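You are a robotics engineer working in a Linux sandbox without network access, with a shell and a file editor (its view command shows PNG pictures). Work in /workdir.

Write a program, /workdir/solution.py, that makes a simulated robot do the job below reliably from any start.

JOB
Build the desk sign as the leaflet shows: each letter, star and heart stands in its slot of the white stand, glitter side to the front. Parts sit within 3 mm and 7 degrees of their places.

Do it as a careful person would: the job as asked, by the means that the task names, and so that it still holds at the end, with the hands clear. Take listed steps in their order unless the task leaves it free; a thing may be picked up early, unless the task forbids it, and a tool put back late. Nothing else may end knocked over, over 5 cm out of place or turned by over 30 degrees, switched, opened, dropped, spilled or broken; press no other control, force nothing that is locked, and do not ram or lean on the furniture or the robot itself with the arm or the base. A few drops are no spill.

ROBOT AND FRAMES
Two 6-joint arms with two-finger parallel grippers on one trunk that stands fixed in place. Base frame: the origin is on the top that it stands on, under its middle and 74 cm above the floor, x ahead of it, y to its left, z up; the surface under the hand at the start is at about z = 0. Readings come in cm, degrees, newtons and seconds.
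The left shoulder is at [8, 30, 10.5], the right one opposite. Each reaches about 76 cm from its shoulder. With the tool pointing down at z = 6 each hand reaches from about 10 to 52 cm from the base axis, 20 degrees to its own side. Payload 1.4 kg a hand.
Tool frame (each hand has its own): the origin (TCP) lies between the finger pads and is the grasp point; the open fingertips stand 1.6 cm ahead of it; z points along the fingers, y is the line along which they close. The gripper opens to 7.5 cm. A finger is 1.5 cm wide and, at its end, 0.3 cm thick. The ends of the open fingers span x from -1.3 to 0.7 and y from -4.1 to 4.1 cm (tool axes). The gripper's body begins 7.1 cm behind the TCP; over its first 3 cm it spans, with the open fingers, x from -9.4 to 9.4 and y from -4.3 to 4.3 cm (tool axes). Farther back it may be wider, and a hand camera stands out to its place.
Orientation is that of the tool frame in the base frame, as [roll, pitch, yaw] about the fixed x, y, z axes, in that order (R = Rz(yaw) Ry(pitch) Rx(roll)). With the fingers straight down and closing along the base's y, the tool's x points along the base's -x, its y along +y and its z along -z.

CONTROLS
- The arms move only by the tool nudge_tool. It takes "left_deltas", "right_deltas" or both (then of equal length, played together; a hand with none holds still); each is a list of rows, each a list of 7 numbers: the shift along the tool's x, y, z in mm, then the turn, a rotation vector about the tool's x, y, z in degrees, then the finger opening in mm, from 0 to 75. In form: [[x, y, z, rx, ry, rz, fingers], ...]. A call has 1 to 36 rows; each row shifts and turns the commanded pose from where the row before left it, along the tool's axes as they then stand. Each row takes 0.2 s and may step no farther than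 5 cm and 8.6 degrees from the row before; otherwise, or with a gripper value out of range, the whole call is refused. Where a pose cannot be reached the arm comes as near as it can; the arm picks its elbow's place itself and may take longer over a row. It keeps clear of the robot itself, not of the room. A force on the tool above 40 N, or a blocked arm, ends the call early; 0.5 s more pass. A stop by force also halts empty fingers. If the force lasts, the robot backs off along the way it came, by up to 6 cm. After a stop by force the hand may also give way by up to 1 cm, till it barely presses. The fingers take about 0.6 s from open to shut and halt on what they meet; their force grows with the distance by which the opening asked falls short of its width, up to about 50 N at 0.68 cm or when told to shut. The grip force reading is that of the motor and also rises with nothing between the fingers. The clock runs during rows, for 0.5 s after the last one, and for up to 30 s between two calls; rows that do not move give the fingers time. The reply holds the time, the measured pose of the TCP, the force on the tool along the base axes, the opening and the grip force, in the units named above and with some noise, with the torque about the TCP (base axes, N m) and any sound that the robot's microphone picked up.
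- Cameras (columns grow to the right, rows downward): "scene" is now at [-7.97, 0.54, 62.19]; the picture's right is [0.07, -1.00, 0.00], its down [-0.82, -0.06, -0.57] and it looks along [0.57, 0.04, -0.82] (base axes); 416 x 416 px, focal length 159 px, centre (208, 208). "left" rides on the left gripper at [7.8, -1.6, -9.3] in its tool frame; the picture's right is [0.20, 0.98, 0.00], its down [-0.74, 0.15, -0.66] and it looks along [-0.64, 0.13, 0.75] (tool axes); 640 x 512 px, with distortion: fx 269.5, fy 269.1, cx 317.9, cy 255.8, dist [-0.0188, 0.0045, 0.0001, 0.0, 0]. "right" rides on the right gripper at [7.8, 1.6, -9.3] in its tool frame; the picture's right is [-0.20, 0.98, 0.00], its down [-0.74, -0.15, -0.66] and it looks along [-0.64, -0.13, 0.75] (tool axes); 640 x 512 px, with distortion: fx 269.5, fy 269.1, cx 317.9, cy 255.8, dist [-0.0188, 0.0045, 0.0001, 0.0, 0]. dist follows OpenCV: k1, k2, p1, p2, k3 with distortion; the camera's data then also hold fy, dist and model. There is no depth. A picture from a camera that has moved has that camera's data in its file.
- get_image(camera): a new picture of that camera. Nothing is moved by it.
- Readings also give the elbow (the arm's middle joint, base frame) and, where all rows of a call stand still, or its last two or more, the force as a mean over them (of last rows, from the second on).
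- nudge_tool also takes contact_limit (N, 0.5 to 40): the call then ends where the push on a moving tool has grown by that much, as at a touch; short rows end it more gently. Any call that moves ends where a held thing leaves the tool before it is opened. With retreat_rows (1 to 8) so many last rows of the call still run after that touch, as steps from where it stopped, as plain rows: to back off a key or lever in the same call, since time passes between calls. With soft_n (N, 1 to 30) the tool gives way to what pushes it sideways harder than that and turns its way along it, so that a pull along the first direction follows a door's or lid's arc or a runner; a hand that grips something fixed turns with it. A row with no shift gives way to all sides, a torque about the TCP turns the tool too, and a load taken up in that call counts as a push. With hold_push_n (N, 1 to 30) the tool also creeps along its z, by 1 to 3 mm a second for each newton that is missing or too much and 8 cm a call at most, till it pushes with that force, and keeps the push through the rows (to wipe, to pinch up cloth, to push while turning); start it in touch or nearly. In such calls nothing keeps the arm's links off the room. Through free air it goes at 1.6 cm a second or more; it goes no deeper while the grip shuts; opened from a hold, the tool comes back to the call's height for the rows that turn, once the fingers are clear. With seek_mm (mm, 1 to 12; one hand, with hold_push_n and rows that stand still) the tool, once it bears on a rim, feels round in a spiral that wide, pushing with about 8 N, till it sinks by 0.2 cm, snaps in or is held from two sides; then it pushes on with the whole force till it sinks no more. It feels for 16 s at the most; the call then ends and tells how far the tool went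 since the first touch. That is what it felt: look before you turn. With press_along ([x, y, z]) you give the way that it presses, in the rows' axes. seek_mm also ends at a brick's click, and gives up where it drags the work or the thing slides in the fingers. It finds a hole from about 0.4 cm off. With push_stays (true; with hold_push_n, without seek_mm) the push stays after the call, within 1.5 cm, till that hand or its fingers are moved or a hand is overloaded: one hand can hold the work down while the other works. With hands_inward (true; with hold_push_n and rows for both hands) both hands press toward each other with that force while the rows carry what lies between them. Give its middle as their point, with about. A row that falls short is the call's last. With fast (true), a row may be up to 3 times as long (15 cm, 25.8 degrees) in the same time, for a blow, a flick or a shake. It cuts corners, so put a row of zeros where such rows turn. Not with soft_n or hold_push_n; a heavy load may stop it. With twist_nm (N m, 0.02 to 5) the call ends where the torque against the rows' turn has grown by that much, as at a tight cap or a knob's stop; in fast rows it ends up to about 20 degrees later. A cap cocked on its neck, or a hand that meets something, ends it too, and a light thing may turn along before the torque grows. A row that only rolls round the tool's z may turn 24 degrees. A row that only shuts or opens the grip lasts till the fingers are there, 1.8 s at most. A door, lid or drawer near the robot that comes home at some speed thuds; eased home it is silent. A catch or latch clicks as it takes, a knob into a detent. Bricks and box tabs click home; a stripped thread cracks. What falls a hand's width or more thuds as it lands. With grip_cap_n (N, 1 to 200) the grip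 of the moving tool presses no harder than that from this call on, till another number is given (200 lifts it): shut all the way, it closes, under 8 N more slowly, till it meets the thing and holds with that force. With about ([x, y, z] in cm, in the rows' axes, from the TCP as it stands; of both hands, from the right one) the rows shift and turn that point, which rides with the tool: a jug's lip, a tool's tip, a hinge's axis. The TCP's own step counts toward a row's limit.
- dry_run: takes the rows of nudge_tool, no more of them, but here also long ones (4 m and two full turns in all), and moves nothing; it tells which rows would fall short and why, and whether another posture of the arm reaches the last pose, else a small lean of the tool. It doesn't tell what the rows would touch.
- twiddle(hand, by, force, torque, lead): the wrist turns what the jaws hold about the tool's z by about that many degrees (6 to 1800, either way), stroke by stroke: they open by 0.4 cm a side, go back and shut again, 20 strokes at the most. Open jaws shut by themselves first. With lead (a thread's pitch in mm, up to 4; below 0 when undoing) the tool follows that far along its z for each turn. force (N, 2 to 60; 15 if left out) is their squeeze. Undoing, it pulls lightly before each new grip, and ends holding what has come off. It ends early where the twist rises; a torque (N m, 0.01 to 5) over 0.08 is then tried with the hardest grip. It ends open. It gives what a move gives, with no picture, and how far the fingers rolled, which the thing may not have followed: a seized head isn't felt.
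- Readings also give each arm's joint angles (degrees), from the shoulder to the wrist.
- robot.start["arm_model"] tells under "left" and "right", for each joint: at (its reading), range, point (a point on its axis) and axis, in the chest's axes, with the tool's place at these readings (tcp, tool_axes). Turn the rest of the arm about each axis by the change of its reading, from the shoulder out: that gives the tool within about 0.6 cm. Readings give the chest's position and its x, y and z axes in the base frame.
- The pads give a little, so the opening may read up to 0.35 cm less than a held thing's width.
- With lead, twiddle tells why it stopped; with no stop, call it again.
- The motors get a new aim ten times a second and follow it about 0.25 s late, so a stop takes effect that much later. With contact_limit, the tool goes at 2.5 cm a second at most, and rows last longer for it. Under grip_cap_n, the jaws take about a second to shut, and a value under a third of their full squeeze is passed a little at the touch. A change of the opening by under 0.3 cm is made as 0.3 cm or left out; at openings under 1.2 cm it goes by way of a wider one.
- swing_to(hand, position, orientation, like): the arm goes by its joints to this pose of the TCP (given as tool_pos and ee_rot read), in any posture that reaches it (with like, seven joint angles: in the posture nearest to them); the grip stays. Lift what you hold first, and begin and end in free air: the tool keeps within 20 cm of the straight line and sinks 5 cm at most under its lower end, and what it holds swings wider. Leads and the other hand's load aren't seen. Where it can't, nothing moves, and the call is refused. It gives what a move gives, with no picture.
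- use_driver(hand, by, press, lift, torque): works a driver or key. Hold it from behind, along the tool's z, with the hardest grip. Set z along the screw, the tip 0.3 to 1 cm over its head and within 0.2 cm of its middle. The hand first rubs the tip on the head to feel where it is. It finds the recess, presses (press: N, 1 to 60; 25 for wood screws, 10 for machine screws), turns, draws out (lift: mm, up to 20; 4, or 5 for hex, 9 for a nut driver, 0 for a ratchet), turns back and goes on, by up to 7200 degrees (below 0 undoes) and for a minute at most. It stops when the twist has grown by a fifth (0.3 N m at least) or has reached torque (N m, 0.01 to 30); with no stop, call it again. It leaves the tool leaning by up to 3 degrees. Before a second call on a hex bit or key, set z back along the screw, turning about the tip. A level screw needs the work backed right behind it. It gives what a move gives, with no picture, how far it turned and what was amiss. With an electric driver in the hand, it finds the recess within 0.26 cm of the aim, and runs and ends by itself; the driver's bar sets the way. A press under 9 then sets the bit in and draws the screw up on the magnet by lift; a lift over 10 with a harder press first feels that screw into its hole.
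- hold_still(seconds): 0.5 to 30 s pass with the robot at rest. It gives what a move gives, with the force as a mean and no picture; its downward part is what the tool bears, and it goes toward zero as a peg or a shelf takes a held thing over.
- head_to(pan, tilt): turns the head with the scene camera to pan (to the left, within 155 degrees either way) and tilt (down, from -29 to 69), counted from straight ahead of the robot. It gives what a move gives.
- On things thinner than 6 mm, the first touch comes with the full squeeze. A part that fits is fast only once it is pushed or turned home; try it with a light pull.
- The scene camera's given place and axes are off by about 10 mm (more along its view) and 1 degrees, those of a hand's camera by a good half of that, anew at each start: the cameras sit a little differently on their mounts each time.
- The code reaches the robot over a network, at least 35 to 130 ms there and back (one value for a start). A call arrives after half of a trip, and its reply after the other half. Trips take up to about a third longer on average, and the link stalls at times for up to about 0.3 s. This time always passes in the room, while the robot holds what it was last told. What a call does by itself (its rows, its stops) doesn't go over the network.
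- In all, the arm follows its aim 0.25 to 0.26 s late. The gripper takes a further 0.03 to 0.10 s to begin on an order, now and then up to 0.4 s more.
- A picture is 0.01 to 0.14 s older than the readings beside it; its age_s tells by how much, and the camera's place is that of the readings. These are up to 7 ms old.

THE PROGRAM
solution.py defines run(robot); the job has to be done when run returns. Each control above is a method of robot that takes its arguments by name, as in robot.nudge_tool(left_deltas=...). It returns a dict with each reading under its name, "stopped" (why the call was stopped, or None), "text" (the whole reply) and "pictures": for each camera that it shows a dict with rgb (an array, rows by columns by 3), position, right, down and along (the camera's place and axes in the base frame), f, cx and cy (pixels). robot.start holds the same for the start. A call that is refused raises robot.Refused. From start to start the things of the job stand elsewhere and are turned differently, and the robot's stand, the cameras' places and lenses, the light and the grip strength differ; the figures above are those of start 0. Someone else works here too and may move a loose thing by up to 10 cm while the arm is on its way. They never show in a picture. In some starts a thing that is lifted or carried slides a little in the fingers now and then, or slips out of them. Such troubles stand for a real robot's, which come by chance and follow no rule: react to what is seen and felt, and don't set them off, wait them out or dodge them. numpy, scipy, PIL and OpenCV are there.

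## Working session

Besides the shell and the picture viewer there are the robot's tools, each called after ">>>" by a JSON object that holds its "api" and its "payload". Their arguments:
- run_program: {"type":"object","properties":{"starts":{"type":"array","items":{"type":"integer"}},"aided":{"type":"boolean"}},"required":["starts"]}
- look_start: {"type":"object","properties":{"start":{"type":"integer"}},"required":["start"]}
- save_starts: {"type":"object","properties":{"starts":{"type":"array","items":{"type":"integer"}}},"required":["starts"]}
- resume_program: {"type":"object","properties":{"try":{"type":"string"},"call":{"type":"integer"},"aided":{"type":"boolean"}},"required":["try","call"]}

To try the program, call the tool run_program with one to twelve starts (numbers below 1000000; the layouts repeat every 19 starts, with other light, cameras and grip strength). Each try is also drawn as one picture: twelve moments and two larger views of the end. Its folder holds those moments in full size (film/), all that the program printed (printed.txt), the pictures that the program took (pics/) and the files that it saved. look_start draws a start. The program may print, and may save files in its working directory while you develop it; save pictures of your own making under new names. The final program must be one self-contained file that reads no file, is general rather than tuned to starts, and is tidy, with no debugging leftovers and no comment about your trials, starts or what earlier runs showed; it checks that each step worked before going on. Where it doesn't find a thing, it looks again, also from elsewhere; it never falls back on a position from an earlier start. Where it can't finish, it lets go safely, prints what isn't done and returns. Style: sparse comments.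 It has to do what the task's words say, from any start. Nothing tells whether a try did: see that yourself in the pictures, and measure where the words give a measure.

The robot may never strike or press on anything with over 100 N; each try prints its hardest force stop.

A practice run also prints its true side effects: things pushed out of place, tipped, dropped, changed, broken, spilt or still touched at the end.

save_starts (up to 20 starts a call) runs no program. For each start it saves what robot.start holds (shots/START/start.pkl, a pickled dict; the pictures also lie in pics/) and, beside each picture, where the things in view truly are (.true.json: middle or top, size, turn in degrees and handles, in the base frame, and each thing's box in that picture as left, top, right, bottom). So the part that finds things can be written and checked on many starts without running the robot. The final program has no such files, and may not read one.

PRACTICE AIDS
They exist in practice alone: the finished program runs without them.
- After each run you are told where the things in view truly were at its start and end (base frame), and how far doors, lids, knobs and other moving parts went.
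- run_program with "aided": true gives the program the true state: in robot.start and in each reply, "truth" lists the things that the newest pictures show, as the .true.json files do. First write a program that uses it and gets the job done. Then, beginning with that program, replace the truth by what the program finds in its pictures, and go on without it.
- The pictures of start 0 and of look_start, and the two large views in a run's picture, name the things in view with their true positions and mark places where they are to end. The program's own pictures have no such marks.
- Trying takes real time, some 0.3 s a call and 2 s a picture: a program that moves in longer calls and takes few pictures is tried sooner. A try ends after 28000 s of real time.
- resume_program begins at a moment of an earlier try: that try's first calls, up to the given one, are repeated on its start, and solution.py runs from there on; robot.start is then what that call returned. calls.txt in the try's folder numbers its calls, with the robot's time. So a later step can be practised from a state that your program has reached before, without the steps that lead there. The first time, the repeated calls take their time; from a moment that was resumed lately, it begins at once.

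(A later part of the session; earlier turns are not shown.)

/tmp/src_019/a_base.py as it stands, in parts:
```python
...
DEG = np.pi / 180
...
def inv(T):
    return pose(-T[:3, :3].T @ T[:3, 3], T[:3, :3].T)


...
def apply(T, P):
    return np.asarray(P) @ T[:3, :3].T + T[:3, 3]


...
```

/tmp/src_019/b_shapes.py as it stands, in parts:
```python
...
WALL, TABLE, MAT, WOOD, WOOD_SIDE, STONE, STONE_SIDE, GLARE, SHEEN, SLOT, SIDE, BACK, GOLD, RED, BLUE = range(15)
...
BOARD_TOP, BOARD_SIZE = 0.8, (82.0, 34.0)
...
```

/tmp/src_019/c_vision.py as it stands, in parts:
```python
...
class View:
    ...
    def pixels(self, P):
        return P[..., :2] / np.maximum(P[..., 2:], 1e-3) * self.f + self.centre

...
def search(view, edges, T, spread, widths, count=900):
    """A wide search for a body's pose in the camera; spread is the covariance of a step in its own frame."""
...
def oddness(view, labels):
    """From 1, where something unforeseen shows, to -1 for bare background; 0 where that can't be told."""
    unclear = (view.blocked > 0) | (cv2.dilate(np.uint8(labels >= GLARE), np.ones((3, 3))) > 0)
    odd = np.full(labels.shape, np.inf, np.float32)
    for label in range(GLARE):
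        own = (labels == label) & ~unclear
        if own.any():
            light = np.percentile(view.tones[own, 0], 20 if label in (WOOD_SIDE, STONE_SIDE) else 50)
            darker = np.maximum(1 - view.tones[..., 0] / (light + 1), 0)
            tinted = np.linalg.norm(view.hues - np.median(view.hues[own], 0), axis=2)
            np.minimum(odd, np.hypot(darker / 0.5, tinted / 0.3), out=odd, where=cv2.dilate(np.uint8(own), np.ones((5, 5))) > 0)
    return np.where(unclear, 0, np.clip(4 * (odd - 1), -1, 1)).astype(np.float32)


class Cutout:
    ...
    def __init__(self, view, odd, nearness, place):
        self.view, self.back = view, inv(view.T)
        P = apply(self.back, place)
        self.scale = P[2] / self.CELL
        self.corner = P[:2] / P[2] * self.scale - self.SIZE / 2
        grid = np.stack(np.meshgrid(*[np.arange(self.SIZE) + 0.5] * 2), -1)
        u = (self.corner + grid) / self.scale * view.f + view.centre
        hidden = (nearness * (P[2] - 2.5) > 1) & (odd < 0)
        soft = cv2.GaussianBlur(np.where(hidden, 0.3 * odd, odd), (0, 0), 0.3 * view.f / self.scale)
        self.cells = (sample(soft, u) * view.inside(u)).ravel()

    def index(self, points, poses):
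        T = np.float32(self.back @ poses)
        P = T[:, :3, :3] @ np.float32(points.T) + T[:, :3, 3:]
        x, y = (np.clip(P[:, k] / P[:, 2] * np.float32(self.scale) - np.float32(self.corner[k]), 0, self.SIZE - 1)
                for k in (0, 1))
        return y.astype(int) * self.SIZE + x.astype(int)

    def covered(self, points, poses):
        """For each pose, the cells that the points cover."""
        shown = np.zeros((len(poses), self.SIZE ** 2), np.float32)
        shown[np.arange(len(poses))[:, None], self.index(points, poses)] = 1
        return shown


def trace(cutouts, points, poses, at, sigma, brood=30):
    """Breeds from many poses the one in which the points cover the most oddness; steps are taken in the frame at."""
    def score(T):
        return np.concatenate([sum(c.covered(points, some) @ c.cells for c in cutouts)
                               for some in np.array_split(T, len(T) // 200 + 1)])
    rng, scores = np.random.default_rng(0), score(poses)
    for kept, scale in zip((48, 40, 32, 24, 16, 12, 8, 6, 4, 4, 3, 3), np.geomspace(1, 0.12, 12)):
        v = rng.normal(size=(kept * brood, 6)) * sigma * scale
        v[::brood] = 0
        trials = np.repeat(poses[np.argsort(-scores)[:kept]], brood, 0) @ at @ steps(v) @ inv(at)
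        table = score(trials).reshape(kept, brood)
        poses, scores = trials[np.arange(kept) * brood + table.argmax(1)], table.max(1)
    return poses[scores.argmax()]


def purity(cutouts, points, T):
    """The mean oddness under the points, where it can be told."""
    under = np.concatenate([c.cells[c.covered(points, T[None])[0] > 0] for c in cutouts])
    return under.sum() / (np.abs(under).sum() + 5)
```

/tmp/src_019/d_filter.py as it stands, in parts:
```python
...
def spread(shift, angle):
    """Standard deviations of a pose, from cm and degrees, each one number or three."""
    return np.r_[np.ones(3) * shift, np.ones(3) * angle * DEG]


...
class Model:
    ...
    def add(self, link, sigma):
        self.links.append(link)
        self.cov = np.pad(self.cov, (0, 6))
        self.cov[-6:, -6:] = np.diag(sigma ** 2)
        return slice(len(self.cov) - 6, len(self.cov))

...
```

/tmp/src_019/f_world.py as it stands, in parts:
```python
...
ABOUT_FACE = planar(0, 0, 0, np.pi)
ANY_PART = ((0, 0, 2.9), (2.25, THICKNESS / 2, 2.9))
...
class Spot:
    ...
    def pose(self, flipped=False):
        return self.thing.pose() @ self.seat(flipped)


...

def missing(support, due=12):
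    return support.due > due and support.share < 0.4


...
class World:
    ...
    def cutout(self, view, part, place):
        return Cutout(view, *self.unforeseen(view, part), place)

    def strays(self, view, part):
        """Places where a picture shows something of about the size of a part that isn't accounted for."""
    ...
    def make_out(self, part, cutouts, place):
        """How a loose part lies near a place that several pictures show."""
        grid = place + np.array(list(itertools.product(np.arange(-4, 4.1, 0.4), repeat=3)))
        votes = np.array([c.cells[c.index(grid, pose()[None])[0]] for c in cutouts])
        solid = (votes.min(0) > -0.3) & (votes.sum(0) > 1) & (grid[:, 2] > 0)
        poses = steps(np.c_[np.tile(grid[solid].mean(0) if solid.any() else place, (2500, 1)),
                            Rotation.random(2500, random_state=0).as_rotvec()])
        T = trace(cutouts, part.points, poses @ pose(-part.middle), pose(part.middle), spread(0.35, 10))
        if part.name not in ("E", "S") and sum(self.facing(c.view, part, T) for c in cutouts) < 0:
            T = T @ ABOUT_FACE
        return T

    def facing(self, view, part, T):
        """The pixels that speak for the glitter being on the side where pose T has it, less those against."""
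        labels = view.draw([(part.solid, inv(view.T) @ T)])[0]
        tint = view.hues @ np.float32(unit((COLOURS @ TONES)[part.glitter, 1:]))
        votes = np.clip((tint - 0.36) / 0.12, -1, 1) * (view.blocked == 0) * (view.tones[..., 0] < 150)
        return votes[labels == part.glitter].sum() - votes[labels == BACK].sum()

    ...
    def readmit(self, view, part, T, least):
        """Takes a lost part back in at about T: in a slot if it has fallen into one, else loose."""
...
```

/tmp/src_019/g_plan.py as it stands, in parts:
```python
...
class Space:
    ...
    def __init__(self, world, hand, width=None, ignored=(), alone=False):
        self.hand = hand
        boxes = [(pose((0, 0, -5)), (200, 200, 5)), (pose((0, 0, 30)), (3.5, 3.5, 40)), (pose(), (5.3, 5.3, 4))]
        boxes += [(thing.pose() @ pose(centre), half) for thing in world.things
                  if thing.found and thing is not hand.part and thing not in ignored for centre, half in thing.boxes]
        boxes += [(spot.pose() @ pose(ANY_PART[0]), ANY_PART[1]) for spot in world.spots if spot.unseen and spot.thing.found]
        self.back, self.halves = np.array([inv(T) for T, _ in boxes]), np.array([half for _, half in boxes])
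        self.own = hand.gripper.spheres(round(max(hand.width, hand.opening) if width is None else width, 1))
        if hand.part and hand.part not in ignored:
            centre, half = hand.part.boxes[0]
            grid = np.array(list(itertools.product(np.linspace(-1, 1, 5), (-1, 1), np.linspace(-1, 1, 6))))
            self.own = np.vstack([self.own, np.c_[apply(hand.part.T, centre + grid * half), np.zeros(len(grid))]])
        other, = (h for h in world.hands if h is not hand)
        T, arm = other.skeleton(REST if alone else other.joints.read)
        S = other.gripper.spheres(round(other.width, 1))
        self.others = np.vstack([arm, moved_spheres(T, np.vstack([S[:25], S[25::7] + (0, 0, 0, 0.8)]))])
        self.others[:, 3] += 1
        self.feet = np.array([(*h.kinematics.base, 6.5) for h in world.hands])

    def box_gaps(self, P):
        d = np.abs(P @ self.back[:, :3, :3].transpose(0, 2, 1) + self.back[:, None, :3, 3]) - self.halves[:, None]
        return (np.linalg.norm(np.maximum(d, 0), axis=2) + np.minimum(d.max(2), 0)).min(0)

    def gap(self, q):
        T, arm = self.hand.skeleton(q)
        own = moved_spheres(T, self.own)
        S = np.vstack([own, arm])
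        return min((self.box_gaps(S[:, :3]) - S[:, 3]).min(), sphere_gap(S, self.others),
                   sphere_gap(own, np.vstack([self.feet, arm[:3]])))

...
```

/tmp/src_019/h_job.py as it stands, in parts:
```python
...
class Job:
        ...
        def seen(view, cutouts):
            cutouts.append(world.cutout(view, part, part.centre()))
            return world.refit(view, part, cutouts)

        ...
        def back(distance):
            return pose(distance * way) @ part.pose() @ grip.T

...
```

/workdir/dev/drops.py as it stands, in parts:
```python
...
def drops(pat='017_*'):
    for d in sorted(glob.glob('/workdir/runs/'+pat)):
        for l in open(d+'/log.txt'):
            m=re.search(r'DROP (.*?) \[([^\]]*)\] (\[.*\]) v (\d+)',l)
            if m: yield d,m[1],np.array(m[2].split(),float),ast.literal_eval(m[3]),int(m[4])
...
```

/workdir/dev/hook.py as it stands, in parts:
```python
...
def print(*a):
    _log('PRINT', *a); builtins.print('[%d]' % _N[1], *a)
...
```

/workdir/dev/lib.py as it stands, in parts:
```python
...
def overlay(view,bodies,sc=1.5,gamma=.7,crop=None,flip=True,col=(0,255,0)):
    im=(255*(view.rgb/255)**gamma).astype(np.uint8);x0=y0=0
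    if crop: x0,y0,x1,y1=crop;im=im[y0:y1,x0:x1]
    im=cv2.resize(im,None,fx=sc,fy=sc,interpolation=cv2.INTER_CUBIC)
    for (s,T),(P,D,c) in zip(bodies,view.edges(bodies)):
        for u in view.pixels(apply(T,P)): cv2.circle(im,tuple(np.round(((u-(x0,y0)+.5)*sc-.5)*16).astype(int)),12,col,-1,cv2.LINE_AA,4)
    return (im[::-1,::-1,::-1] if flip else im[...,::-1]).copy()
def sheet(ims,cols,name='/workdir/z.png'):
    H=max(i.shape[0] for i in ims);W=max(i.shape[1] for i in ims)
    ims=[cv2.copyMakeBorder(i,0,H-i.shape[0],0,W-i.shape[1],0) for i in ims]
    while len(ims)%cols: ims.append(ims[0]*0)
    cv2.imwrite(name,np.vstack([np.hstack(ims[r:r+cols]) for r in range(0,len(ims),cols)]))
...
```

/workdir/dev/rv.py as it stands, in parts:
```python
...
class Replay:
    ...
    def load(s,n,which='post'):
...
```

View /workdir/z.png

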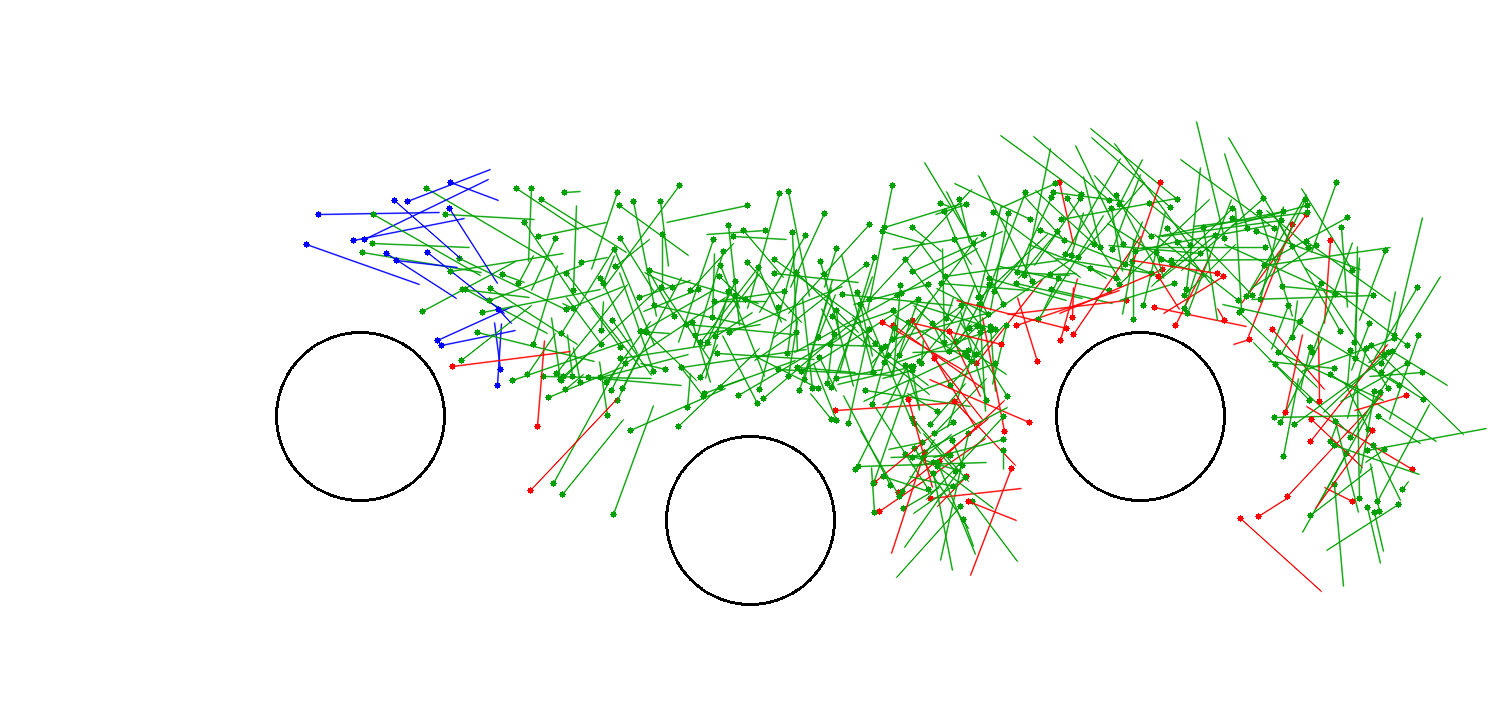

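```bash
cd /workdir/dev; cat drops.py lib.py; echo ----; cat drops2.py; grep -h -E 'TRUE|examin|RECOVER' ../runs/018_*/log.txt | awk '!s[$0]++' | cut -c1-150 | head -90
```

```text
from rv import *
import re,ast
def drops(pat='017_*'):
    for d in sorted(glob.glob('/workdir/runs/'+pat)):
        for l in open(d+'/log.txt'):
            m=re.search(r'DROP (.*?) \[([^\]]*)\] (\[.*\]) v (\d+)',l)
            if m: yield d,m[1],np.array(m[2].split(),float),ast.literal_eval(m[3]),int(m[4])
if __name__=='__main__':
    ims=[]
    for d,name,at,tr,n in drops():
        if tr[1]==0: continue
        r=Replay(d)
        for k in(0,2,3,4):
            v=r.load(n+k);ims.append(r.show(v,np.array(tr[0]),half=25 if k==0 else 62,sc=4 if k==0 else 200/124,dots=False,label=f'{name} {n+k}'))
    sheet(ims,8)
import pickle,sys,glob,time,os
import numpy as np
np.set_printoptions(linewidth=200,suppress=True,precision=2)
for _f in sorted(glob.glob('/workdir/src/[a-y]_*.py')): exec(compile(open(_f).read(),_f,'exec'))
def rpose(r,h): return pose(r[h+'_tool_pos'],Rotation.from_euler('xyz',r[h+'_ee_rot'],degrees=True).as_matrix())
def overlay(view,bodies,sc=1.5,gamma=.7,crop=None,flip=True,col=(0,255,0)):
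    im=(255*(view.rgb/255)**gamma).astype(np.uint8);x0=y0=0
    if crop: x0,y0,x1,y1=crop;im=im[y0:y1,x0:x1]
    im=cv2.resize(im,None,fx=sc,fy=sc,interpolation=cv2.INTER_CUBIC)
    for (s,T),(P,D,c) in zip(bodies,view.edges(bodies)):
        for u in view.pixels(apply(T,P)): cv2.circle(im,tuple(np.round(((u-(x0,y0)+.5)*sc-.5)*16).astype(int)),12,col,-1,cv2.LINE_AA,4)
    return (im[::-1,::-1,::-1] if flip else im[...,::-1]).copy()
def sheet(ims,cols,name='/workdir/z.png'):
    H=max(i.shape[0] for i in ims);W=max(i.shape[1] for i in ims)
    ims=[cv2.copyMakeBorder(i,0,H-i.shape[0],0,W-i.shape[1],0) for i in ims]
    while len(ims)%cols: ims.append(ims[0]*0)
    cv2.imwrite(name,np.vstack([np.hstack(ims[r:r+cols]) for r in range(0,len(ims),cols)]))
def adj(T):
    R=T[:3,:3];p=T[:3,3];S=np.array([[0,-p[2],p[1]],[p[2],0,-p[0]],[-p[1],p[0],0]])
    return np.block([[R,S@R],[np.zeros((3,3)),R]])
def rigid_fit(view,edges,T,reaches=(6,4,3,2,2),prior=None):
    P,D,c=edges
    for reach in reaches:
        u,n,w=view.match(apply(T,P),D@T[:3,:3].T,c,reach)
        for it in range(4):
            Q=apply(T,P);r=np.sum((u-view.pixels(Q))*n,1)
            g=np.c_[n,-np.sum(n*Q[:,:2],1)/Q[:,2]]*view.f/Q[:,2:]@T[:3,:3]
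            J=np.c_[g,np.cross(P,g)];W=w/(1+(r/(reach/5))**2)**2
            H=J.T@(J*W[:,None])+(np.eye(6)*1e-3 if prior is None else prior);T=T@step(np.linalg.solve(H,J.T@(W*r)))
    return T,H,r,w
----
from drops import *
ims=[];known={}
for d,name,at,tr,n in drops():
    if tr[1]==0: continue
    r=Replay(d);w=r.w;part=w.parts[name];c=np.array(tr[0])
    def load(k):
        v=r.load(k)
        for nm,T in known.get(d,{}).items(): w.parts[nm].found=True;w.parts[nm].parent=None;w.parts[nm].T=T
        return v
    v=load(n);S=w.strays(v,part);print(d[-3:],name,tr,'scene',len(S),np.sort(np.linalg.norm(np.array(S)-c,axis=1)) if S else None)
    cuts=[];row=[]
    for k in(1,2,3):
        v=load(n+k)
        if not v.eye or np.linalg.norm(v.T[:3,3]-c)>45: continue
        S=w.strays(v,part)
        if not cuts: place=min(S,key=lambda s:np.linalg.norm(s-c))
        cuts.append(w.cutout(v,part,place))
    t=time.time();T=w.make_out(part,cuts,place);t=time.time()-t
    known.setdefault(d,{})[name]=T
    print('    views',len(cuts),'err',apply(T,part.boxes[0][0])-c,'tilt %.0f purity %.2f'%(np.arccos(T[2,2])/DEG,purity(cuts,part.points,T)),[round(w.facing(k.view,part,T)) for k in cuts],'%.1fs'%t)
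    for k in cuts:
        im=overlay(k.view,[(part.solid,k.back@T)],sc=1,flip=False);u=k.view.pixels(apply(k.back,c)).astype(int)
        row+=[cv2.resize(im[u[1]-60:u[1]+60,u[0]-60:u[0]+60],(150,150)),cv2.resize(np.uint8(127+127*np.repeat(k.cells.reshape(50,50,1),3,2)),(150,150))]
    ims+=row+[row[0]*0]*(6-len(row))
sheet(ims,12)
[35] RECOVER V [33.44 11.99 15.35]
[36]   TRUE V [[44.8, -25.4, 1.4], 90, -31.0, [0.8, 2.0]]
[36]   examine [13.39 37.77  0.95]
[38]   examined False False
[38]   examine [33.44 11.99  2.  ]
[41]   examined False False
[41]   examine [ 44.36 -25.26   1.53]
[52]   examined True (array([ 44.59, -25.18,   1.3 ]), array([ 0.  ,  1.  , -0.01]), None)
[237] RECOVER blue star [33.6  -8.36 15.66]
[238]   TRUE blue star [[55.3, 10.9, 2.8], 83, -88.0, [0.3, 5.3]]
[238]   examine [56.77 11.32  0.79]
[248]   examined True (array([55.06, 10.93,  2.59]), array([ 0.99, -0.01,  0.14]), None)
[251] RECOVER blue star [55.06 10.93  2.59]
[252]   examine [56.68 11.35  0.78]
[260]   examined True (array([55.02, 11.02,  2.6 ]), array([ 0.99, -0.02,  0.14]), None)
[263] RECOVER blue star [55.02 11.02  2.6 ]
[264]   examine [56.64 11.44  0.78]
[272]   examined True (array([54.93, 11.07,  2.61]), array([ 0.99, -0.01,  0.14]), None)
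[275] RECOVER blue star [54.93 11.07  2.61]
[276]   examine [56.65 11.55  0.73]
[284]   examined True (array([54.91, 11.05,  2.6 ]), array([ 0.99, -0.02,  0.14]), None)
[287] RECOVER blue star [54.91 11.05  2.6 ]
[288]   examine [56.55 11.54  0.79]
[296]   examined True (array([54.85, 11.1 ,  2.62]), array([ 0.99, -0.01,  0.13]), None)
[317] RECOVER U [28.5  12.63 15.83]
[318]   TRUE U [[32.8, 22.0, 2.6], 92, 166.0, [0.6, 4.5]]
[318]   examine [31.79 22.95  1.7 ]
[320]   TRUE blue star [[55.3, 10.9, 2.8], 83, -88.0, [0.3, 5.3]]
[320]   TRUE U [[32.8, 22.0, 2.6], 92, 166.0, [0.6, 4.5]]
[322]   TRUE blue star [[55.3, 10.9, 2.8], 83, -88.0, [0.3, 5.3]]
[322]   TRUE U [[32.8, 22.0, 2.6], 92, 166.0, [0.6, 4.5]]
[325]   TRUE blue star [[55.3, 10.9, 2.8], 83, -88.0, [0.3, 5.3]]
[325]   TRUE U [[32.8, 22.0, 2.6], 92, 166.0, [0.6, 4.5]]
[328]   TRUE blue star [[55.3, 10.9, 2.8], 83, -88.0, [0.3, 5.3]]
[328]   TRUE U [[32.8, 22.0, 2.6], 92, 166.0, [0.6, 4.5]]
[328]   examined True (array([32.13, 22.57,  2.38]), array([-0.88,  0.48, -0.07]), None)
[331] RECOVER U [32.13 22.57  2.38]
[332]   TRUE blue star [[55.3, 10.9, 2.8], 83, -88.0, [0.3, 5.3]]
[332]   TRUE U [[32.8, 22.0, 2.6], 92, 166.0, [0.6, 4.5]]
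[332]   examine [31.76 22.9   1.69]
[334]   TRUE blue star [[55.3, 10.9, 2.8], 83, -88.0, [0.3, 5.3]]
[334]   TRUE U [[32.8, 22.0, 2.6], 92, 166.0, [0.6, 4.5]]
[336]   TRUE blue star [[55.3, 10.9, 2.8], 83, -88.0, [0.3, 5.3]]
[336]   TRUE U [[32.8, 22.0, 2.6], 92, 166.0, [0.6, 4.5]]
[339]   TRUE blue star [[55.3, 10.9, 2.8], 83, -88.0, [0.3, 5.3]]
[339]   TRUE U [[32.8, 22.0, 2.6], 92, 166.0, [0.6, 4.5]]
[342]   TRUE blue star [[55.3, 10.9, 2.8], 83, -88.0, [0.3, 5.3]]
[342]   TRUE U [[32.8, 22.0, 2.6], 92, 166.0, [0.6, 4.5]]
[342]   examined True (array([32.07, 22.58,  2.34]), array([-0.89,  0.45, -0.05]), None)
[345] RECOVER U [32.07 22.58  2.34]
[346]   TRUE blue star [[55.3, 10.9, 2.8], 83, -88.0, [0.3, 5.3]]
[346]   TRUE U [[32.8, 22.0, 2.6], 92, 166.0, [0.6, 4.5]]
[346]   examine [31.85 22.87  1.72]
[348]   TRUE blue star [[55.3, 10.9, 2.8], 83, -88.0, [0.3, 5.3]]
[348]   TRUE U [[32.8, 22.0, 2.6], 92, 166.0, [0.6, 4.5]]
[350]   TRUE blue star [[55.3, 10.9, 2.8], 83, -88.0, [0.3, 5.3]]
[350]   TRUE U [[32.8, 22.0, 2.6], 92, 166.0, [0.6, 4.5]]
[353]   TRUE blue star [[55.3, 10.9, 2.8], 83, -88.0, [0.3, 5.3]]
[353]   TRUE U [[32.8, 22.0, 2.6], 92, 166.0, [0.6, 4.5]]
[356]   TRUE blue star [[55.3, 10.9, 2.8], 83, -88.0, [0.3, 5.3]]
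[356]   TRUE U [[32.8, 22.0, 2.6], 92, 166.0, [0.6, 4.5]]
[356]   examined False False
[356]   examine [12.98 38.57  0.94]
[358]   TRUE blue star [[55.3, 10.9, 2.8], 83, -88.0, [0.3, 5.3]]
[358]   TRUE U [[32.8, 22.0, 2.6], 92, 166.0, [0.6, 4.5]]
[358]   examined False False
[358]   examine [56.59 11.44  0.73]
[360]   TRUE blue star [[55.3, 10.9, 2.8], 83, -88.0, [0.3, 5.3]]
[360]   TRUE U [[32.8, 22.0, 2.6], 92, 166.0, [0.6, 4.5]]
[363]   TRUE blue star [[55.3, 10.9, 2.8], 83, -88.0, [0.3, 5.3]]
[363]   TRUE U [[32.8, 22.0, 2.6], 92, 166.0, [0.6, 4.5]]
[366]   TRUE blue star [[55.3, 10.9, 2.8], 83, -88.0, [0.3, 5.3]]
[366]   TRUE U [[32.8, 22.0, 2.6], 92, 166.0, [0.6, 4.5]]
[369]   TRUE blue star [[55.3, 10.9, 2.8], 83, -88.0, [0.3, 5.3]]
[369]   TRUE U [[32.8, 22.0, 2.6], 92, 166.0, [0.6, 4.5]]
[372]   TRUE blue star [[55.3, 10.9, 2.8], 83, -88.0, [0.3, 5.3]]
[372]   TRUE U [[32.8, 22.0, 2.6], 92, 166.0, [0.6, 4.5]]
[372]   examined True (array([54.89, 11.13,  2.26]), array([-0.99, -0.13, -0.08]), None)
[375] RECOVER U [54.89 11.13  2.26]
[376]   TRUE blue star [[55.3, 10.9, 2.8], 83, -88.0, [0.3, 5.3]]
[376]   TRUE U [[32.8, 22.0, 2.6], 92, 166.0, [0.6, 4.5]]
[376]   examine [56.49 11.51  0.79]
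[378]   TRUE blue star [[55.3, 10.9, 2.8], 83, -88.0, [0.3, 5.3]]
[378]   TRUE U [[32.8, 22.0, 2.6], 92, 166.0, [0.6, 4.5]]
[381]   TRUE blue star [[55.3, 10.9, 2.8], 83, -88.0, [0.3, 5.3]]
[381]   TRUE U [[32.8, 22.0, 2.6], 92, 166.0, [0.6, 4.5]]
[384]   TRUE blue star [[55.3, 10.9, 2.8], 83, -88.0, [0.3, 5.3]]
[384]   TRUE U [[32.8, 22.0, 2.6], 92, 166.0, [0.6, 4.5]]
[387]   TRUE blue star [[55.3, 10.9, 2.8], 83, -88.0, [0.3, 5.3]]
[387]   TRUE U [[32.8, 22.0, 2.6], 92, 166.0, [0.6, 4.5]]
```

```bash
cd /workdir/dev; cat > cases.py <<'EOF'
from rv import *
import re,ast
def cases(pat='018_*'):
    for d in sorted(glob.glob('/workdir/runs/'+pat)):
        name=None;tr={};cur=None;seen=set()
        for l in open(d+'/log.txt'):
            m=re.search(r'RECOVER (.*?) \[',l)
            if m: name=m[1]
            m=re.search(r'TRUE (.*?) (\[.*\])',l)
            if m: tr[m[1]]=ast.literal_eval(m[2])
            if re.search(r'examine \[',l): cur=[]
            m=re.search(r'\] +v(\d+) (left|right)',l)
            if m and cur is not None and int(m[1]) not in cur: cur.append(int(m[1]))
            m=re.search(r'examined True \(array\((\[.*?\])',l)
            if 'examined' in l:
                if len(cur)>=3 and name in tr and (not m or np.linalg.norm(np.subtract(ast.literal_eval(m[1]),tr[name][0]))<4) and (name,str(tr[name])) not in seen:
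                    seen.add((name,str(tr[name])));yield d,name,cur[:3],tr[name]
                cur=None
def old():
    from drops import drops
    for d,name,at,tr,n in drops():
        if tr[1]: yield d,name,[n+1,n+2,n+3],tr
if __name__=='__main__':
    ims=[];known={};out=[]
    for d,name,ns,tr in [*old(),*cases()]:
        r=Replay(d);w=r.w;part=w.parts[name];c=np.array(tr[0]);cuts=[]
        for k in ns:
            v=r.load(k);part.found=False
            for nm,T in known.get(d,{}).items():
                if '017' in d: w.parts[nm].found=True;w.parts[nm].parent=None;w.parts[nm].T=T
            if not v.eye or np.linalg.norm(v.T[:3,3]-c)>45: continue
            if not cuts: place=min(w.strays(v,part),key=lambda s:np.linalg.norm(s-c))
            cuts.append(w.cutout(v,part,place))
        t=time.time();T=w.make_out(part,cuts,place);t=time.time()-t
        known.setdefault(d,{})[name]=T;out.append((d,name,k,T))
        sh=w.readmit(v,part,T,.0) and v.supports[part].share
        print(d[-3:],name,tr[0],tr[1],'| n',len(cuts),'err',(apply(T,part.boxes[0][0])-c).round(1),'tilt %.0f pur %.2f sh %.2f'%(np.arccos(T[2,2])/DEG,purity(cuts,part.points,T),sh),[round(w.facing(k.view,part,T)) for k in cuts],'%.0fs'%t)
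        row=[]
        for k in cuts[:3]:
            im=overlay(k.view,[(part.solid,k.back@T)],sc=1,flip=False);u=np.clip(k.view.pixels(apply(k.back,c)).astype(int),60,450)
            row+=[cv2.resize(im[u[1]-60:u[1]+60,u[0]-60:u[0]+60],(125,125)),cv2.resize(np.uint8(127+127*np.repeat(k.cells.reshape(50,50,1),3,2)),(125,125))]
        ims+=row+[row[0]*0]*(6-len(row))
    sheet(ims,12);pickle.dump(out,open('/tmp/fits.pkl','wb'))
EOF
python cases.py
```

```text
110 T [7.9, 12.0, 0.6] 90 | n 3 err [ 0.8  0.5 -0.1] tilt 92 pur 0.96 sh 0.88 [1106, 719, 1397] 0s
110 red star [29.2, -24.4, 3.1] 90 | n 3 err [ 1.3  0.5 -0.1] tilt 90 pur 0.90 sh 0.96 [1198, 921, 689] 1s
110 E [46.1, 29.5, 1.4] 90 | n 3 err [ 0.7  0.8 -0.1] tilt 89 pur 0.98 sh 0.95 [1664, 1016, 650] 0s
112 T [20.4, 12.6, 2.7] 118 | n 3 err [ 0.5 -0.3 -0.4] tilt 119 pur 0.96 sh 0.64 [489, 351, 44] 1s
112 E [39.5, 20.2, 1.4] 90 | n 3 err [ 0.7 -0.4 -0.2] tilt 87 pur 0.96 sh 0.99 [1438, 1134, 1181] 0s
112 blue star [38.6, 15.5, 2.8] 83 | n 3 err [ 0.5 -0.4 -0.1] tilt 80 pur 0.95 sh 0.67 [387, 637, 664] 0s
112 U [18.3, 2.5, 2.6] 92 | n 3 err [ 0.4 -0.1 -0.2] tilt 94 pur 0.86 sh 0.65 [678, 814, 0] 1s
112 A [36.1, 20.5, 3.0] 97 | n 3 err [ 0.6 -0.3 -0.3] tilt 97 pur 0.95 sh 0.89 [1178, 784, 1319] 1s
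113 red star [37.2, -13.1, 2.8] 82 | n 3 err [ 0.5 -0.4 -0.4] tilt 76 pur 0.87 sh 0.88 [0, 703, 0] 1s
114 V [44.8, -25.4, 1.4] 90 | n 3 err [-0.3  0.2 -0.2] tilt 91 pur 0.98 sh 0.99 [1425, 1639, 529] 1s
114 blue star [55.3, 10.9, 2.8] 83 | n 3 err [-0.4  0.5 -0.2] tilt 80 pur 0.95 sh 0.90 [595, 385, 635] 0s
114 U [32.8, 22.0, 2.6] 92 | n 3 err [-0.9  0.6 -0.4] tilt 69 pur 0.54 sh 0.54 [1375, 925, 214] 1s
114 S [34.7, -15.2, 2.8] 63 | n 1 err [-9.7 26.2 -2.9] tilt 134 pur 0.45 sh 0.03 [0] 0s
114 A [26.2, 36.6, 2.6] 117 | n 3 err [-1.   0.5 -0.6] tilt 123 pur 0.69 sh 0.00 [1613, 356, 0] 1s
115 T [29.6, 25.8, 1.4] 90 | n 3 err [ 0.3 -0.4 -0.2] tilt 88 pur 0.92 sh 0.87 [352, 904, 563] 0s
116 T [15.0, 25.8, 1.1] 80 | n 3 err [ 0.5  0.2 -0.5] tilt 79 pur 0.87 sh 0.57 [981, 596, 569] 0s
117 E [38.1, 40.5, 4.0] 0 | n 1 err [-13.1 -37.8  -3. ] tilt 38 pur -0.23 sh 0.26 [0] 0sTraceback (most recent call last):
  File "/workdir/dev/cases.py", line 32, in <module>
    if not cuts: place=min(w.strays(v,part),key=lambda s:np.linalg.norm(s-c))
                       ~~~^^^^^^^^^^^^^^^^^^^^^^^^^^^^^^^^^^^^^^^^^^^^^^^^^^^
ValueError: min() iterable argument is empty
```

View /workdir/z.png

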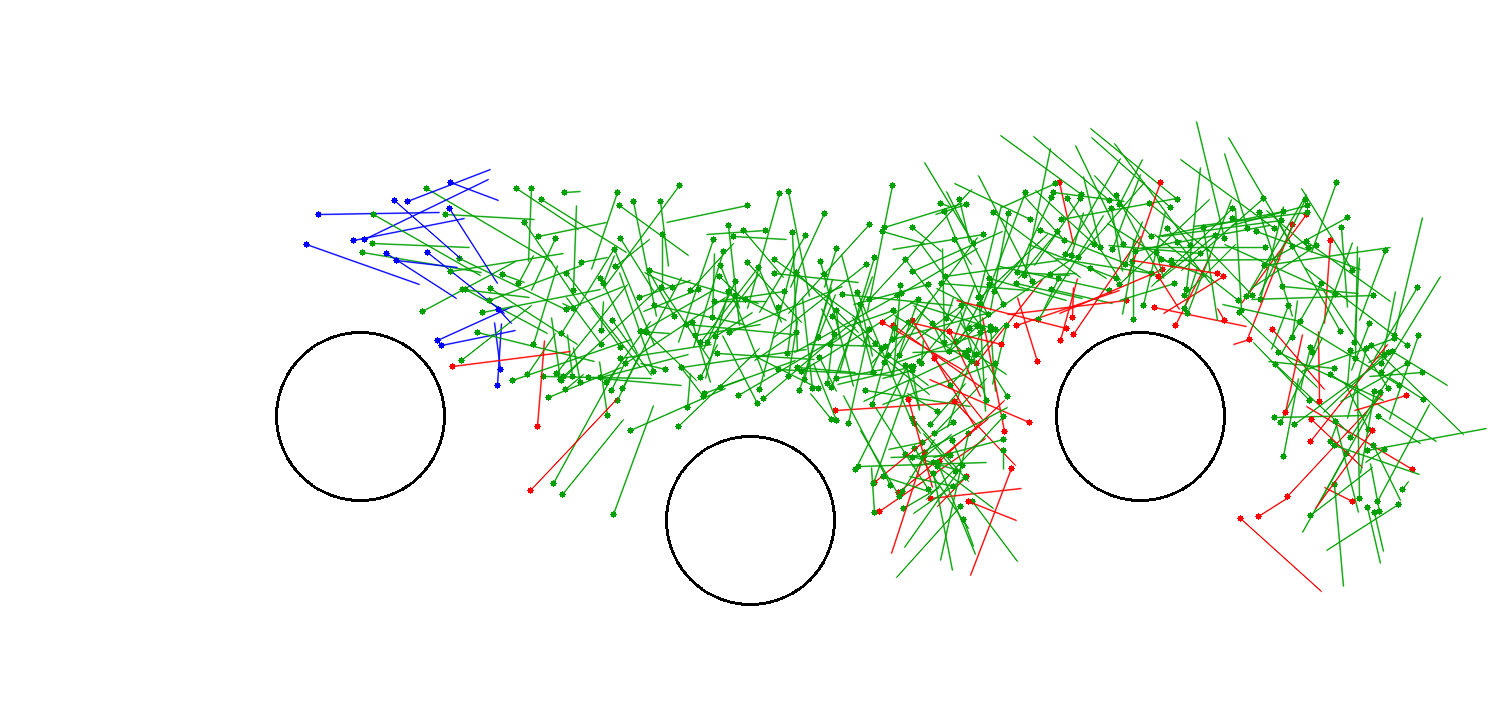

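```bash
cd /workdir/dev; python - <<'EOF'
s=open('cases.py').read()
s=s.replace("if re.search(r'examine \\[',l): cur=[]","m=re.search(r'examine \\[(.*?)\\]',l)\n            if m: cur=[];at=np.array(m[1].split(),float)")
s=s.replace("if len(cur)>=3 and name in tr and","if len(cur)>=3 and name in tr and np.linalg.norm(at-tr[name][0])<8 and tr[name][1] and")
open('cases.py','w').write(s)
EOF
python cases.py | tail -n +10
```

```text
114 V [44.8, -25.4, 1.4] 90 | n 3 err [-0.3  0.2 -0.2] tilt 91 pur 0.98 sh 0.99 [1425, 1639, 529] 0s
114 blue star [55.3, 10.9, 2.8] 83 | n 3 err [-0.4  0.5 -0.2] tilt 80 pur 0.95 sh 0.90 [595, 385, 635] 0s
114 U [32.8, 22.0, 2.6] 92 | n 3 err [-0.9  0.6 -0.4] tilt 69 pur 0.54 sh 0.54 [1375, 925, 214] 0s
114 S [34.7, -15.2, 2.8] 63 | n 3 err [-0.9  0.3 -0.3] tilt 68 pur 0.85 sh 0.51 [-496, 830, -67] 1s
114 A [26.2, 36.6, 2.6] 117 | n 3 err [-1.2  0.2 -0.7] tilt 130 pur 0.71 sh 0.29 [1307, 1690, 1178] 1s
115 T [29.6, 25.8, 1.4] 90 | n 3 err [ 0.3 -0.4 -0.2] tilt 88 pur 0.92 sh 0.87 [352, 904, 563] 0s
116 T [15.0, 25.8, 1.1] 80 | n 3 err [ 0.5  0.2 -0.5] tilt 79 pur 0.87 sh 0.57 [981, 596, 569] 0s
117 red star [20.3, -23.2, 1.1] 100 | n 3 err [-0.4 -0.1 -0.5] tilt 98 pur 0.96 sh 0.74 [1448, 681, 1041] 1s
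117 blue star [38.9, -5.3, 3.2] 116 | n 3 err [-12.4   7.1  -5.6] tilt 134 pur -0.42 sh 0.00 [0, 1351, 0] 0s
117 heart [43.6, -19.6, 1.4] 90 | n 3 err [-0.3 -0.2 -0.2] tilt 90 pur 0.98 sh 0.92 [1802, 2293, 1256] 1s
```

View /workdir/z.png

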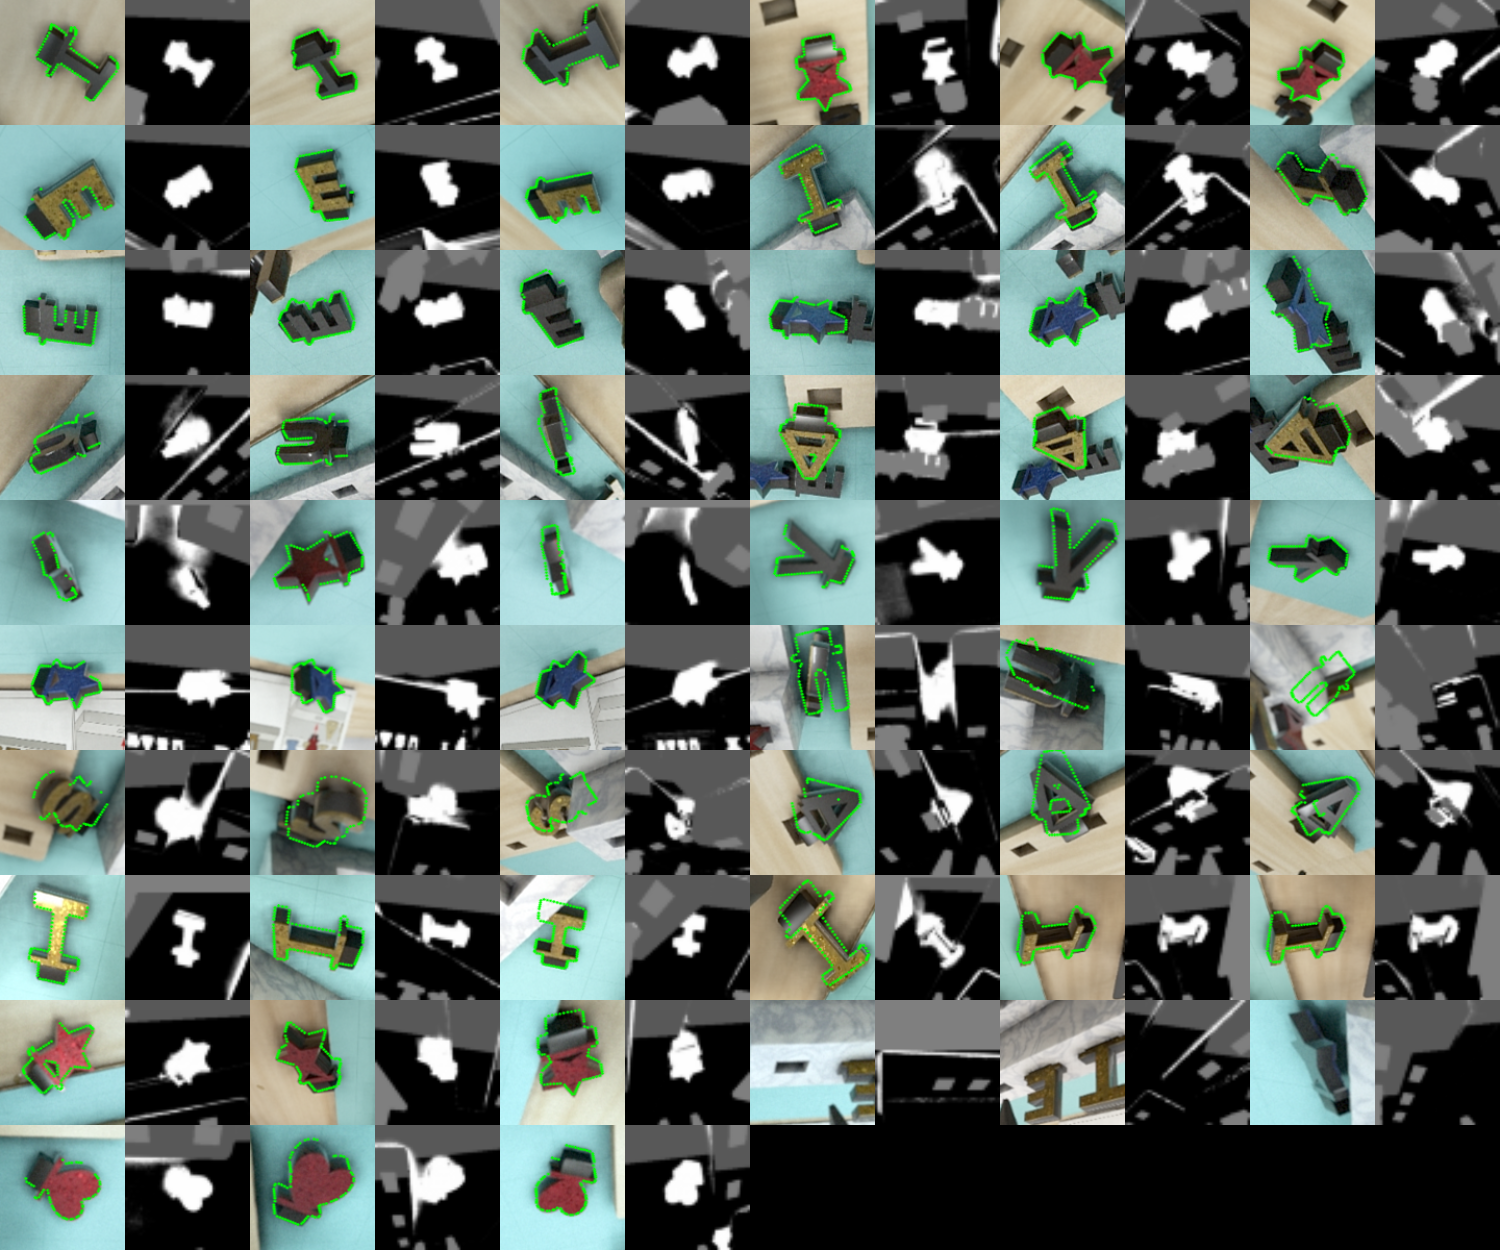

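```bash
cd /workdir; python - <<'EOF'
import re
def sub(f,a,b,n=1):
    s=open(f).read(); assert s.count(a)>=1,(f,a); open(f,'w').write(s.replace(a,b,n))
V='src/c_vision.py'
sub(V,'''    odd = np.full(labels.shape, np.inf, np.float32)
    for label in range(GLARE):
        own = (labels == label) & ~unclear
        if own.any():
            light = np.percentile(view.tones[own, 0], 20 if label in (WOOD_SIDE, STONE_SIDE) else 50)
            darker = np.maximum(1 - view.tones[..., 0] / (light + 1), 0)
            tinted = np.linalg.norm(view.hues - np.median(view.hues[own], 0), axis=2)
            np.minimum(odd, np.hypot(darker / 0.5, tinted / 0.3), out=odd, where=cv2.dilate(np.uint8(own), np.ones((5, 5))) > 0)
    return np.where(unclear, 0, np.clip(4 * (odd - 1), -1, 1)).astype(np.float32)
''','''    odd = np.ones(labels.shape, np.float32)
    for label in range(GLARE):
        own = (labels == label) & ~unclear
        if own.any():
            light = np.percentile(view.tones[own, 0], 20 if label in (WOOD_SIDE, STONE_SIDE) else 50)
            darker = np.maximum(1 - view.tones[..., 0] / (light + 1), 0)
            tinted = np.linalg.norm(view.hues - np.median(view.hues[own], 0), axis=2)
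            value = 4 * (np.hypot(darker / 0.5, tinted / 0.3) - 1)
            if label == MAT:  # what is dark but keeps the mat's hue may be a shadow
                value = np.minimum(value, np.maximum(8 * (tinted - 0.16), -0.1))
            np.minimum(odd, value, out=odd, where=cv2.dilate(np.uint8(own), np.ones((5, 5))) > 0)
    return np.where(unclear, 0, np.maximum(odd, -1)).astype(np.float32)
''')
sub(V,'''        P = apply(self.back, place)
        self.scale''','''        P = apply(self.back, place)
        if P[2] < 5:
            P = np.array([1e3, 0, 5])  # far outside the picture
        self.scale''')
sub(V,'''x, y = (np.clip(P[:, k] / P[:, 2] * np.float32''','''x, y = (np.clip(P[:, k] / np.maximum(P[:, 2], 1) * np.float32''')
sub(V,'''def trace(cutouts, points, poses, at, sigma, brood=30):''','''def trace(cutouts, points, poses, at, sigma, penalty=lambda poses: 0, brood=30):''')
sub(V,'''        return np.concatenate([sum(c.covered(points, some) @ c.cells for c in cutouts)
''','''        return np.concatenate([sum(c.covered(points, some) @ c.cells for c in cutouts) - penalty(some)
''')
B='src/b_shapes.py'
s=open(B).read()
s+='''

class Boxes:
    """Boxes, each given by its pose and half its size."""

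    def __init__(self, boxes):
        self.back, self.halves = np.array([inv(T) for T, _ in boxes]), np.array([half for _, half in boxes])

    def gaps(self, P):
        d = np.abs(P @ self.back[:, :3, :3].transpose(0, 2, 1) + self.back[:, None, :3, 3]) - self.halves[:, None]
        return (np.linalg.norm(np.maximum(d, 0), axis=2) + np.minimum(d.max(2), 0)).min(0)
'''
open(B,'w').write(s)
G='src/g_plan.py'
sub(G,'''        boxes = [(pose((0, 0, -5)), (200, 200, 5)), (pose((0, 0, 30)), (3.5, 3.5, 40)), (pose(), (5.3, 5.3, 4))]
        boxes += [(thing.pose() @ pose(centre), half) for thing in world.things
                  if thing.found and thing is not hand.part and thing not in ignored for centre, half in thing.boxes]
        boxes += [(spot.pose() @ pose(ANY_PART[0]), ANY_PART[1]) for spot in world.spots if spot.unseen and spot.thing.found]
        self.back, self.halves = np.array([inv(T) for T, _ in boxes]), np.array([half for _, half in boxes])
''','''        boxes = [(pose((0, 0, -5)), (200, 200, 5)), (pose((0, 0, 30)), (3.5, 3.5, 40)), (pose(), (5.3, 5.3, 4))]
        boxes += boxes_of(thing for thing in world.things if thing is not hand.part and thing not in ignored)
        boxes += [(spot.pose() @ pose(ANY_PART[0]), ANY_PART[1]) for spot in world.spots if spot.unseen and spot.thing.found]
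        self.boxes = Boxes(boxes)
''')
sub(G,'''    def box_gaps(self, P):
        d = np.abs(P @ self.back[:, :3, :3].transpose(0, 2, 1) + self.back[:, None, :3, 3]) - self.halves[:, None]
        return (np.linalg.norm(np.maximum(d, 0), axis=2) + np.minimum(d.max(2), 0)).min(0)

''','')
sub(G,'self.box_gaps(','self.boxes.gaps(',9)
W='src/f_world.py'
sub(W,'''def missing(support, due=12):''','''def boxes_of(things):
    return [(thing.pose() @ pose(centre), half) for thing in things if thing.found for centre, half in thing.boxes]


def missing(support, due=12):''')
sub(W,'''        T = trace(cutouts, part.points, poses @ pose(-part.middle), pose(part.middle), spread(0.35, 10))
        if part.name not in ("E", "S") and sum(self.facing(c.view, part, T) for c in cutouts) < 0:
            T = T @ ABOUT_FACE
        return T
''','''        poses = poses @ pose(-part.middle)
        ground = Boxes([(self.board.pose() @ pose((0, 0, -BOARD_TOP - 5)), (200, 200, 5)), *boxes_of([self.board])[:1],
                        *boxes_of(self.carriers)])

        def sunk(poses):
            P = part.points[::25] @ poses[:, :3, :3].transpose(0, 2, 1) + poses[:, None, :3, 3]
            return 8 * np.clip(-ground.gaps(P.reshape(-1, 3)) - 0.1, 0, 0.5).reshape(len(poses), -1).sum(1)
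        T = trace(cutouts, part.points, poses, pose(part.middle), spread(0.35, 10), sunk)
        if sum(self.facing(c.view, part, T) for c in cutouts) < 0:
            T = trace(cutouts, part.points, np.tile(T @ ABOUT_FACE, (48, 1, 1)), pose(part.middle), spread(0.15, 4), sunk)
        return T
''')
EOF
cd dev; sed -i 's/if len(cur)>=3 and name in tr and/if len(cur)>=3 and name in tr and not (name=="blue star" and "117" in d and cur[0]<137) and/' cases.py; python cases.py
```

```text
110 T [7.9, 12.0, 0.6] 90 | n 3 err [ 0.8  0.5 -0.1] tilt 91 pur 0.95 sh 0.88 [1123, 760, 1368] 1s
110 red star [29.2, -24.4, 3.1] 90 | n 3 err [ 1.3  0.6 -0.1] tilt 90 pur 0.90 sh 0.96 [1160, 925, 715] 1s
110 E [46.1, 29.5, 1.4] 90 | n 3 err [0.6 0.9 0. ] tilt 84 pur 0.94 sh 0.92 [1499, 703, 390] 1s
112 T [20.4, 12.6, 2.7] 118 | n 3 err [ 0.6 -0.3 -0.2] tilt 119 pur 0.94 sh 0.62 [760, 662, 282] 2s
112 E [39.5, 20.2, 1.4] 90 | n 3 err [ 0.7 -0.5 -0.1] tilt 89 pur 0.94 sh 0.99 [1353, 969, 1007] 1s
112 blue star [38.6, 15.5, 2.8] 83 | n 3 err [ 0.5 -0.3  0. ] tilt 80 pur 0.97 sh 0.73 [252, 591, 434] 1s
112 U [18.3, 2.5, 2.6] 92 | n 3 err [ 0.5 -0.3 -0.2] tilt 88 pur 0.88 sh 0.82 [517, 707, 0] 1s
112 A [36.1, 20.5, 3.0] 97 | n 3 err [ 0.7 -0.2 -0.3] tilt 101 pur 0.94 sh 0.89 [1066, 684, 1130] 1s
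113 red star [37.2, -13.1, 2.8] 82 | n 3 err [ 0.6 -0.3 -0.4] tilt 82 pur 0.85 sh 0.89 [0, 640, 0] 1s
114 V [44.8, -25.4, 1.4] 90 | n 3 err [-0.2  0.3 -0.1] tilt 90 pur 0.90 sh 0.99 [1280, 1680, 468] 1s
114 blue star [55.3, 10.9, 2.8] 83 | n 3 err [-0.4  0.5 -0. ] tilt 82 pur 0.96 sh 0.90 [686, 359, 661] 1s
114 U [32.8, 22.0, 2.6] 92 | n 3 err [-0.5  0.3 -0.4] tilt 91 pur 0.48 sh 0.75 [717, 0, 268] 1s
114 S [34.7, -15.2, 2.8] 63 | n 3 err [-0.4  0.2 -0.1] tilt 111 pur 0.79 sh 0.31 [-266, 859, 142] 1s
114 A [26.2, 36.6, 2.6] 117 | n 3 err [-1.1  0.4 -0.3] tilt 115 pur 0.53 sh 0.76 [1287, 1858, 1023] 1s
115 T [29.6, 25.8, 1.4] 90 | n 3 err [ 0.3 -0.4 -0.1] tilt 88 pur 0.85 sh 0.87 [285, 779, 476] 1s
116 T [15.0, 25.8, 1.1] 80 | n 3 err [ 0.5  0.1 -0.4] tilt 79 pur 0.86 sh 0.45 [1148, 626, 584] 1s
117 red star [20.3, -23.2, 1.1] 100 | n 3 err [-0.5  0.  -0.5] tilt 97 pur 0.95 sh 0.73 [1475, 701, 1157] 1s
117 blue star [38.9, -5.3, 3.2] 116 | n 3 err [-0.7  0.  -0.4] tilt 123 pur 0.75 sh 0.69 [0, 753, 1045] 1s
117 heart [43.6, -19.6, 1.4] 90 | n 3 err [-0.2 -0.2 -0. ] tilt 90 pur 0.95 sh 0.95 [1718, 2125, 1170] 2s
```

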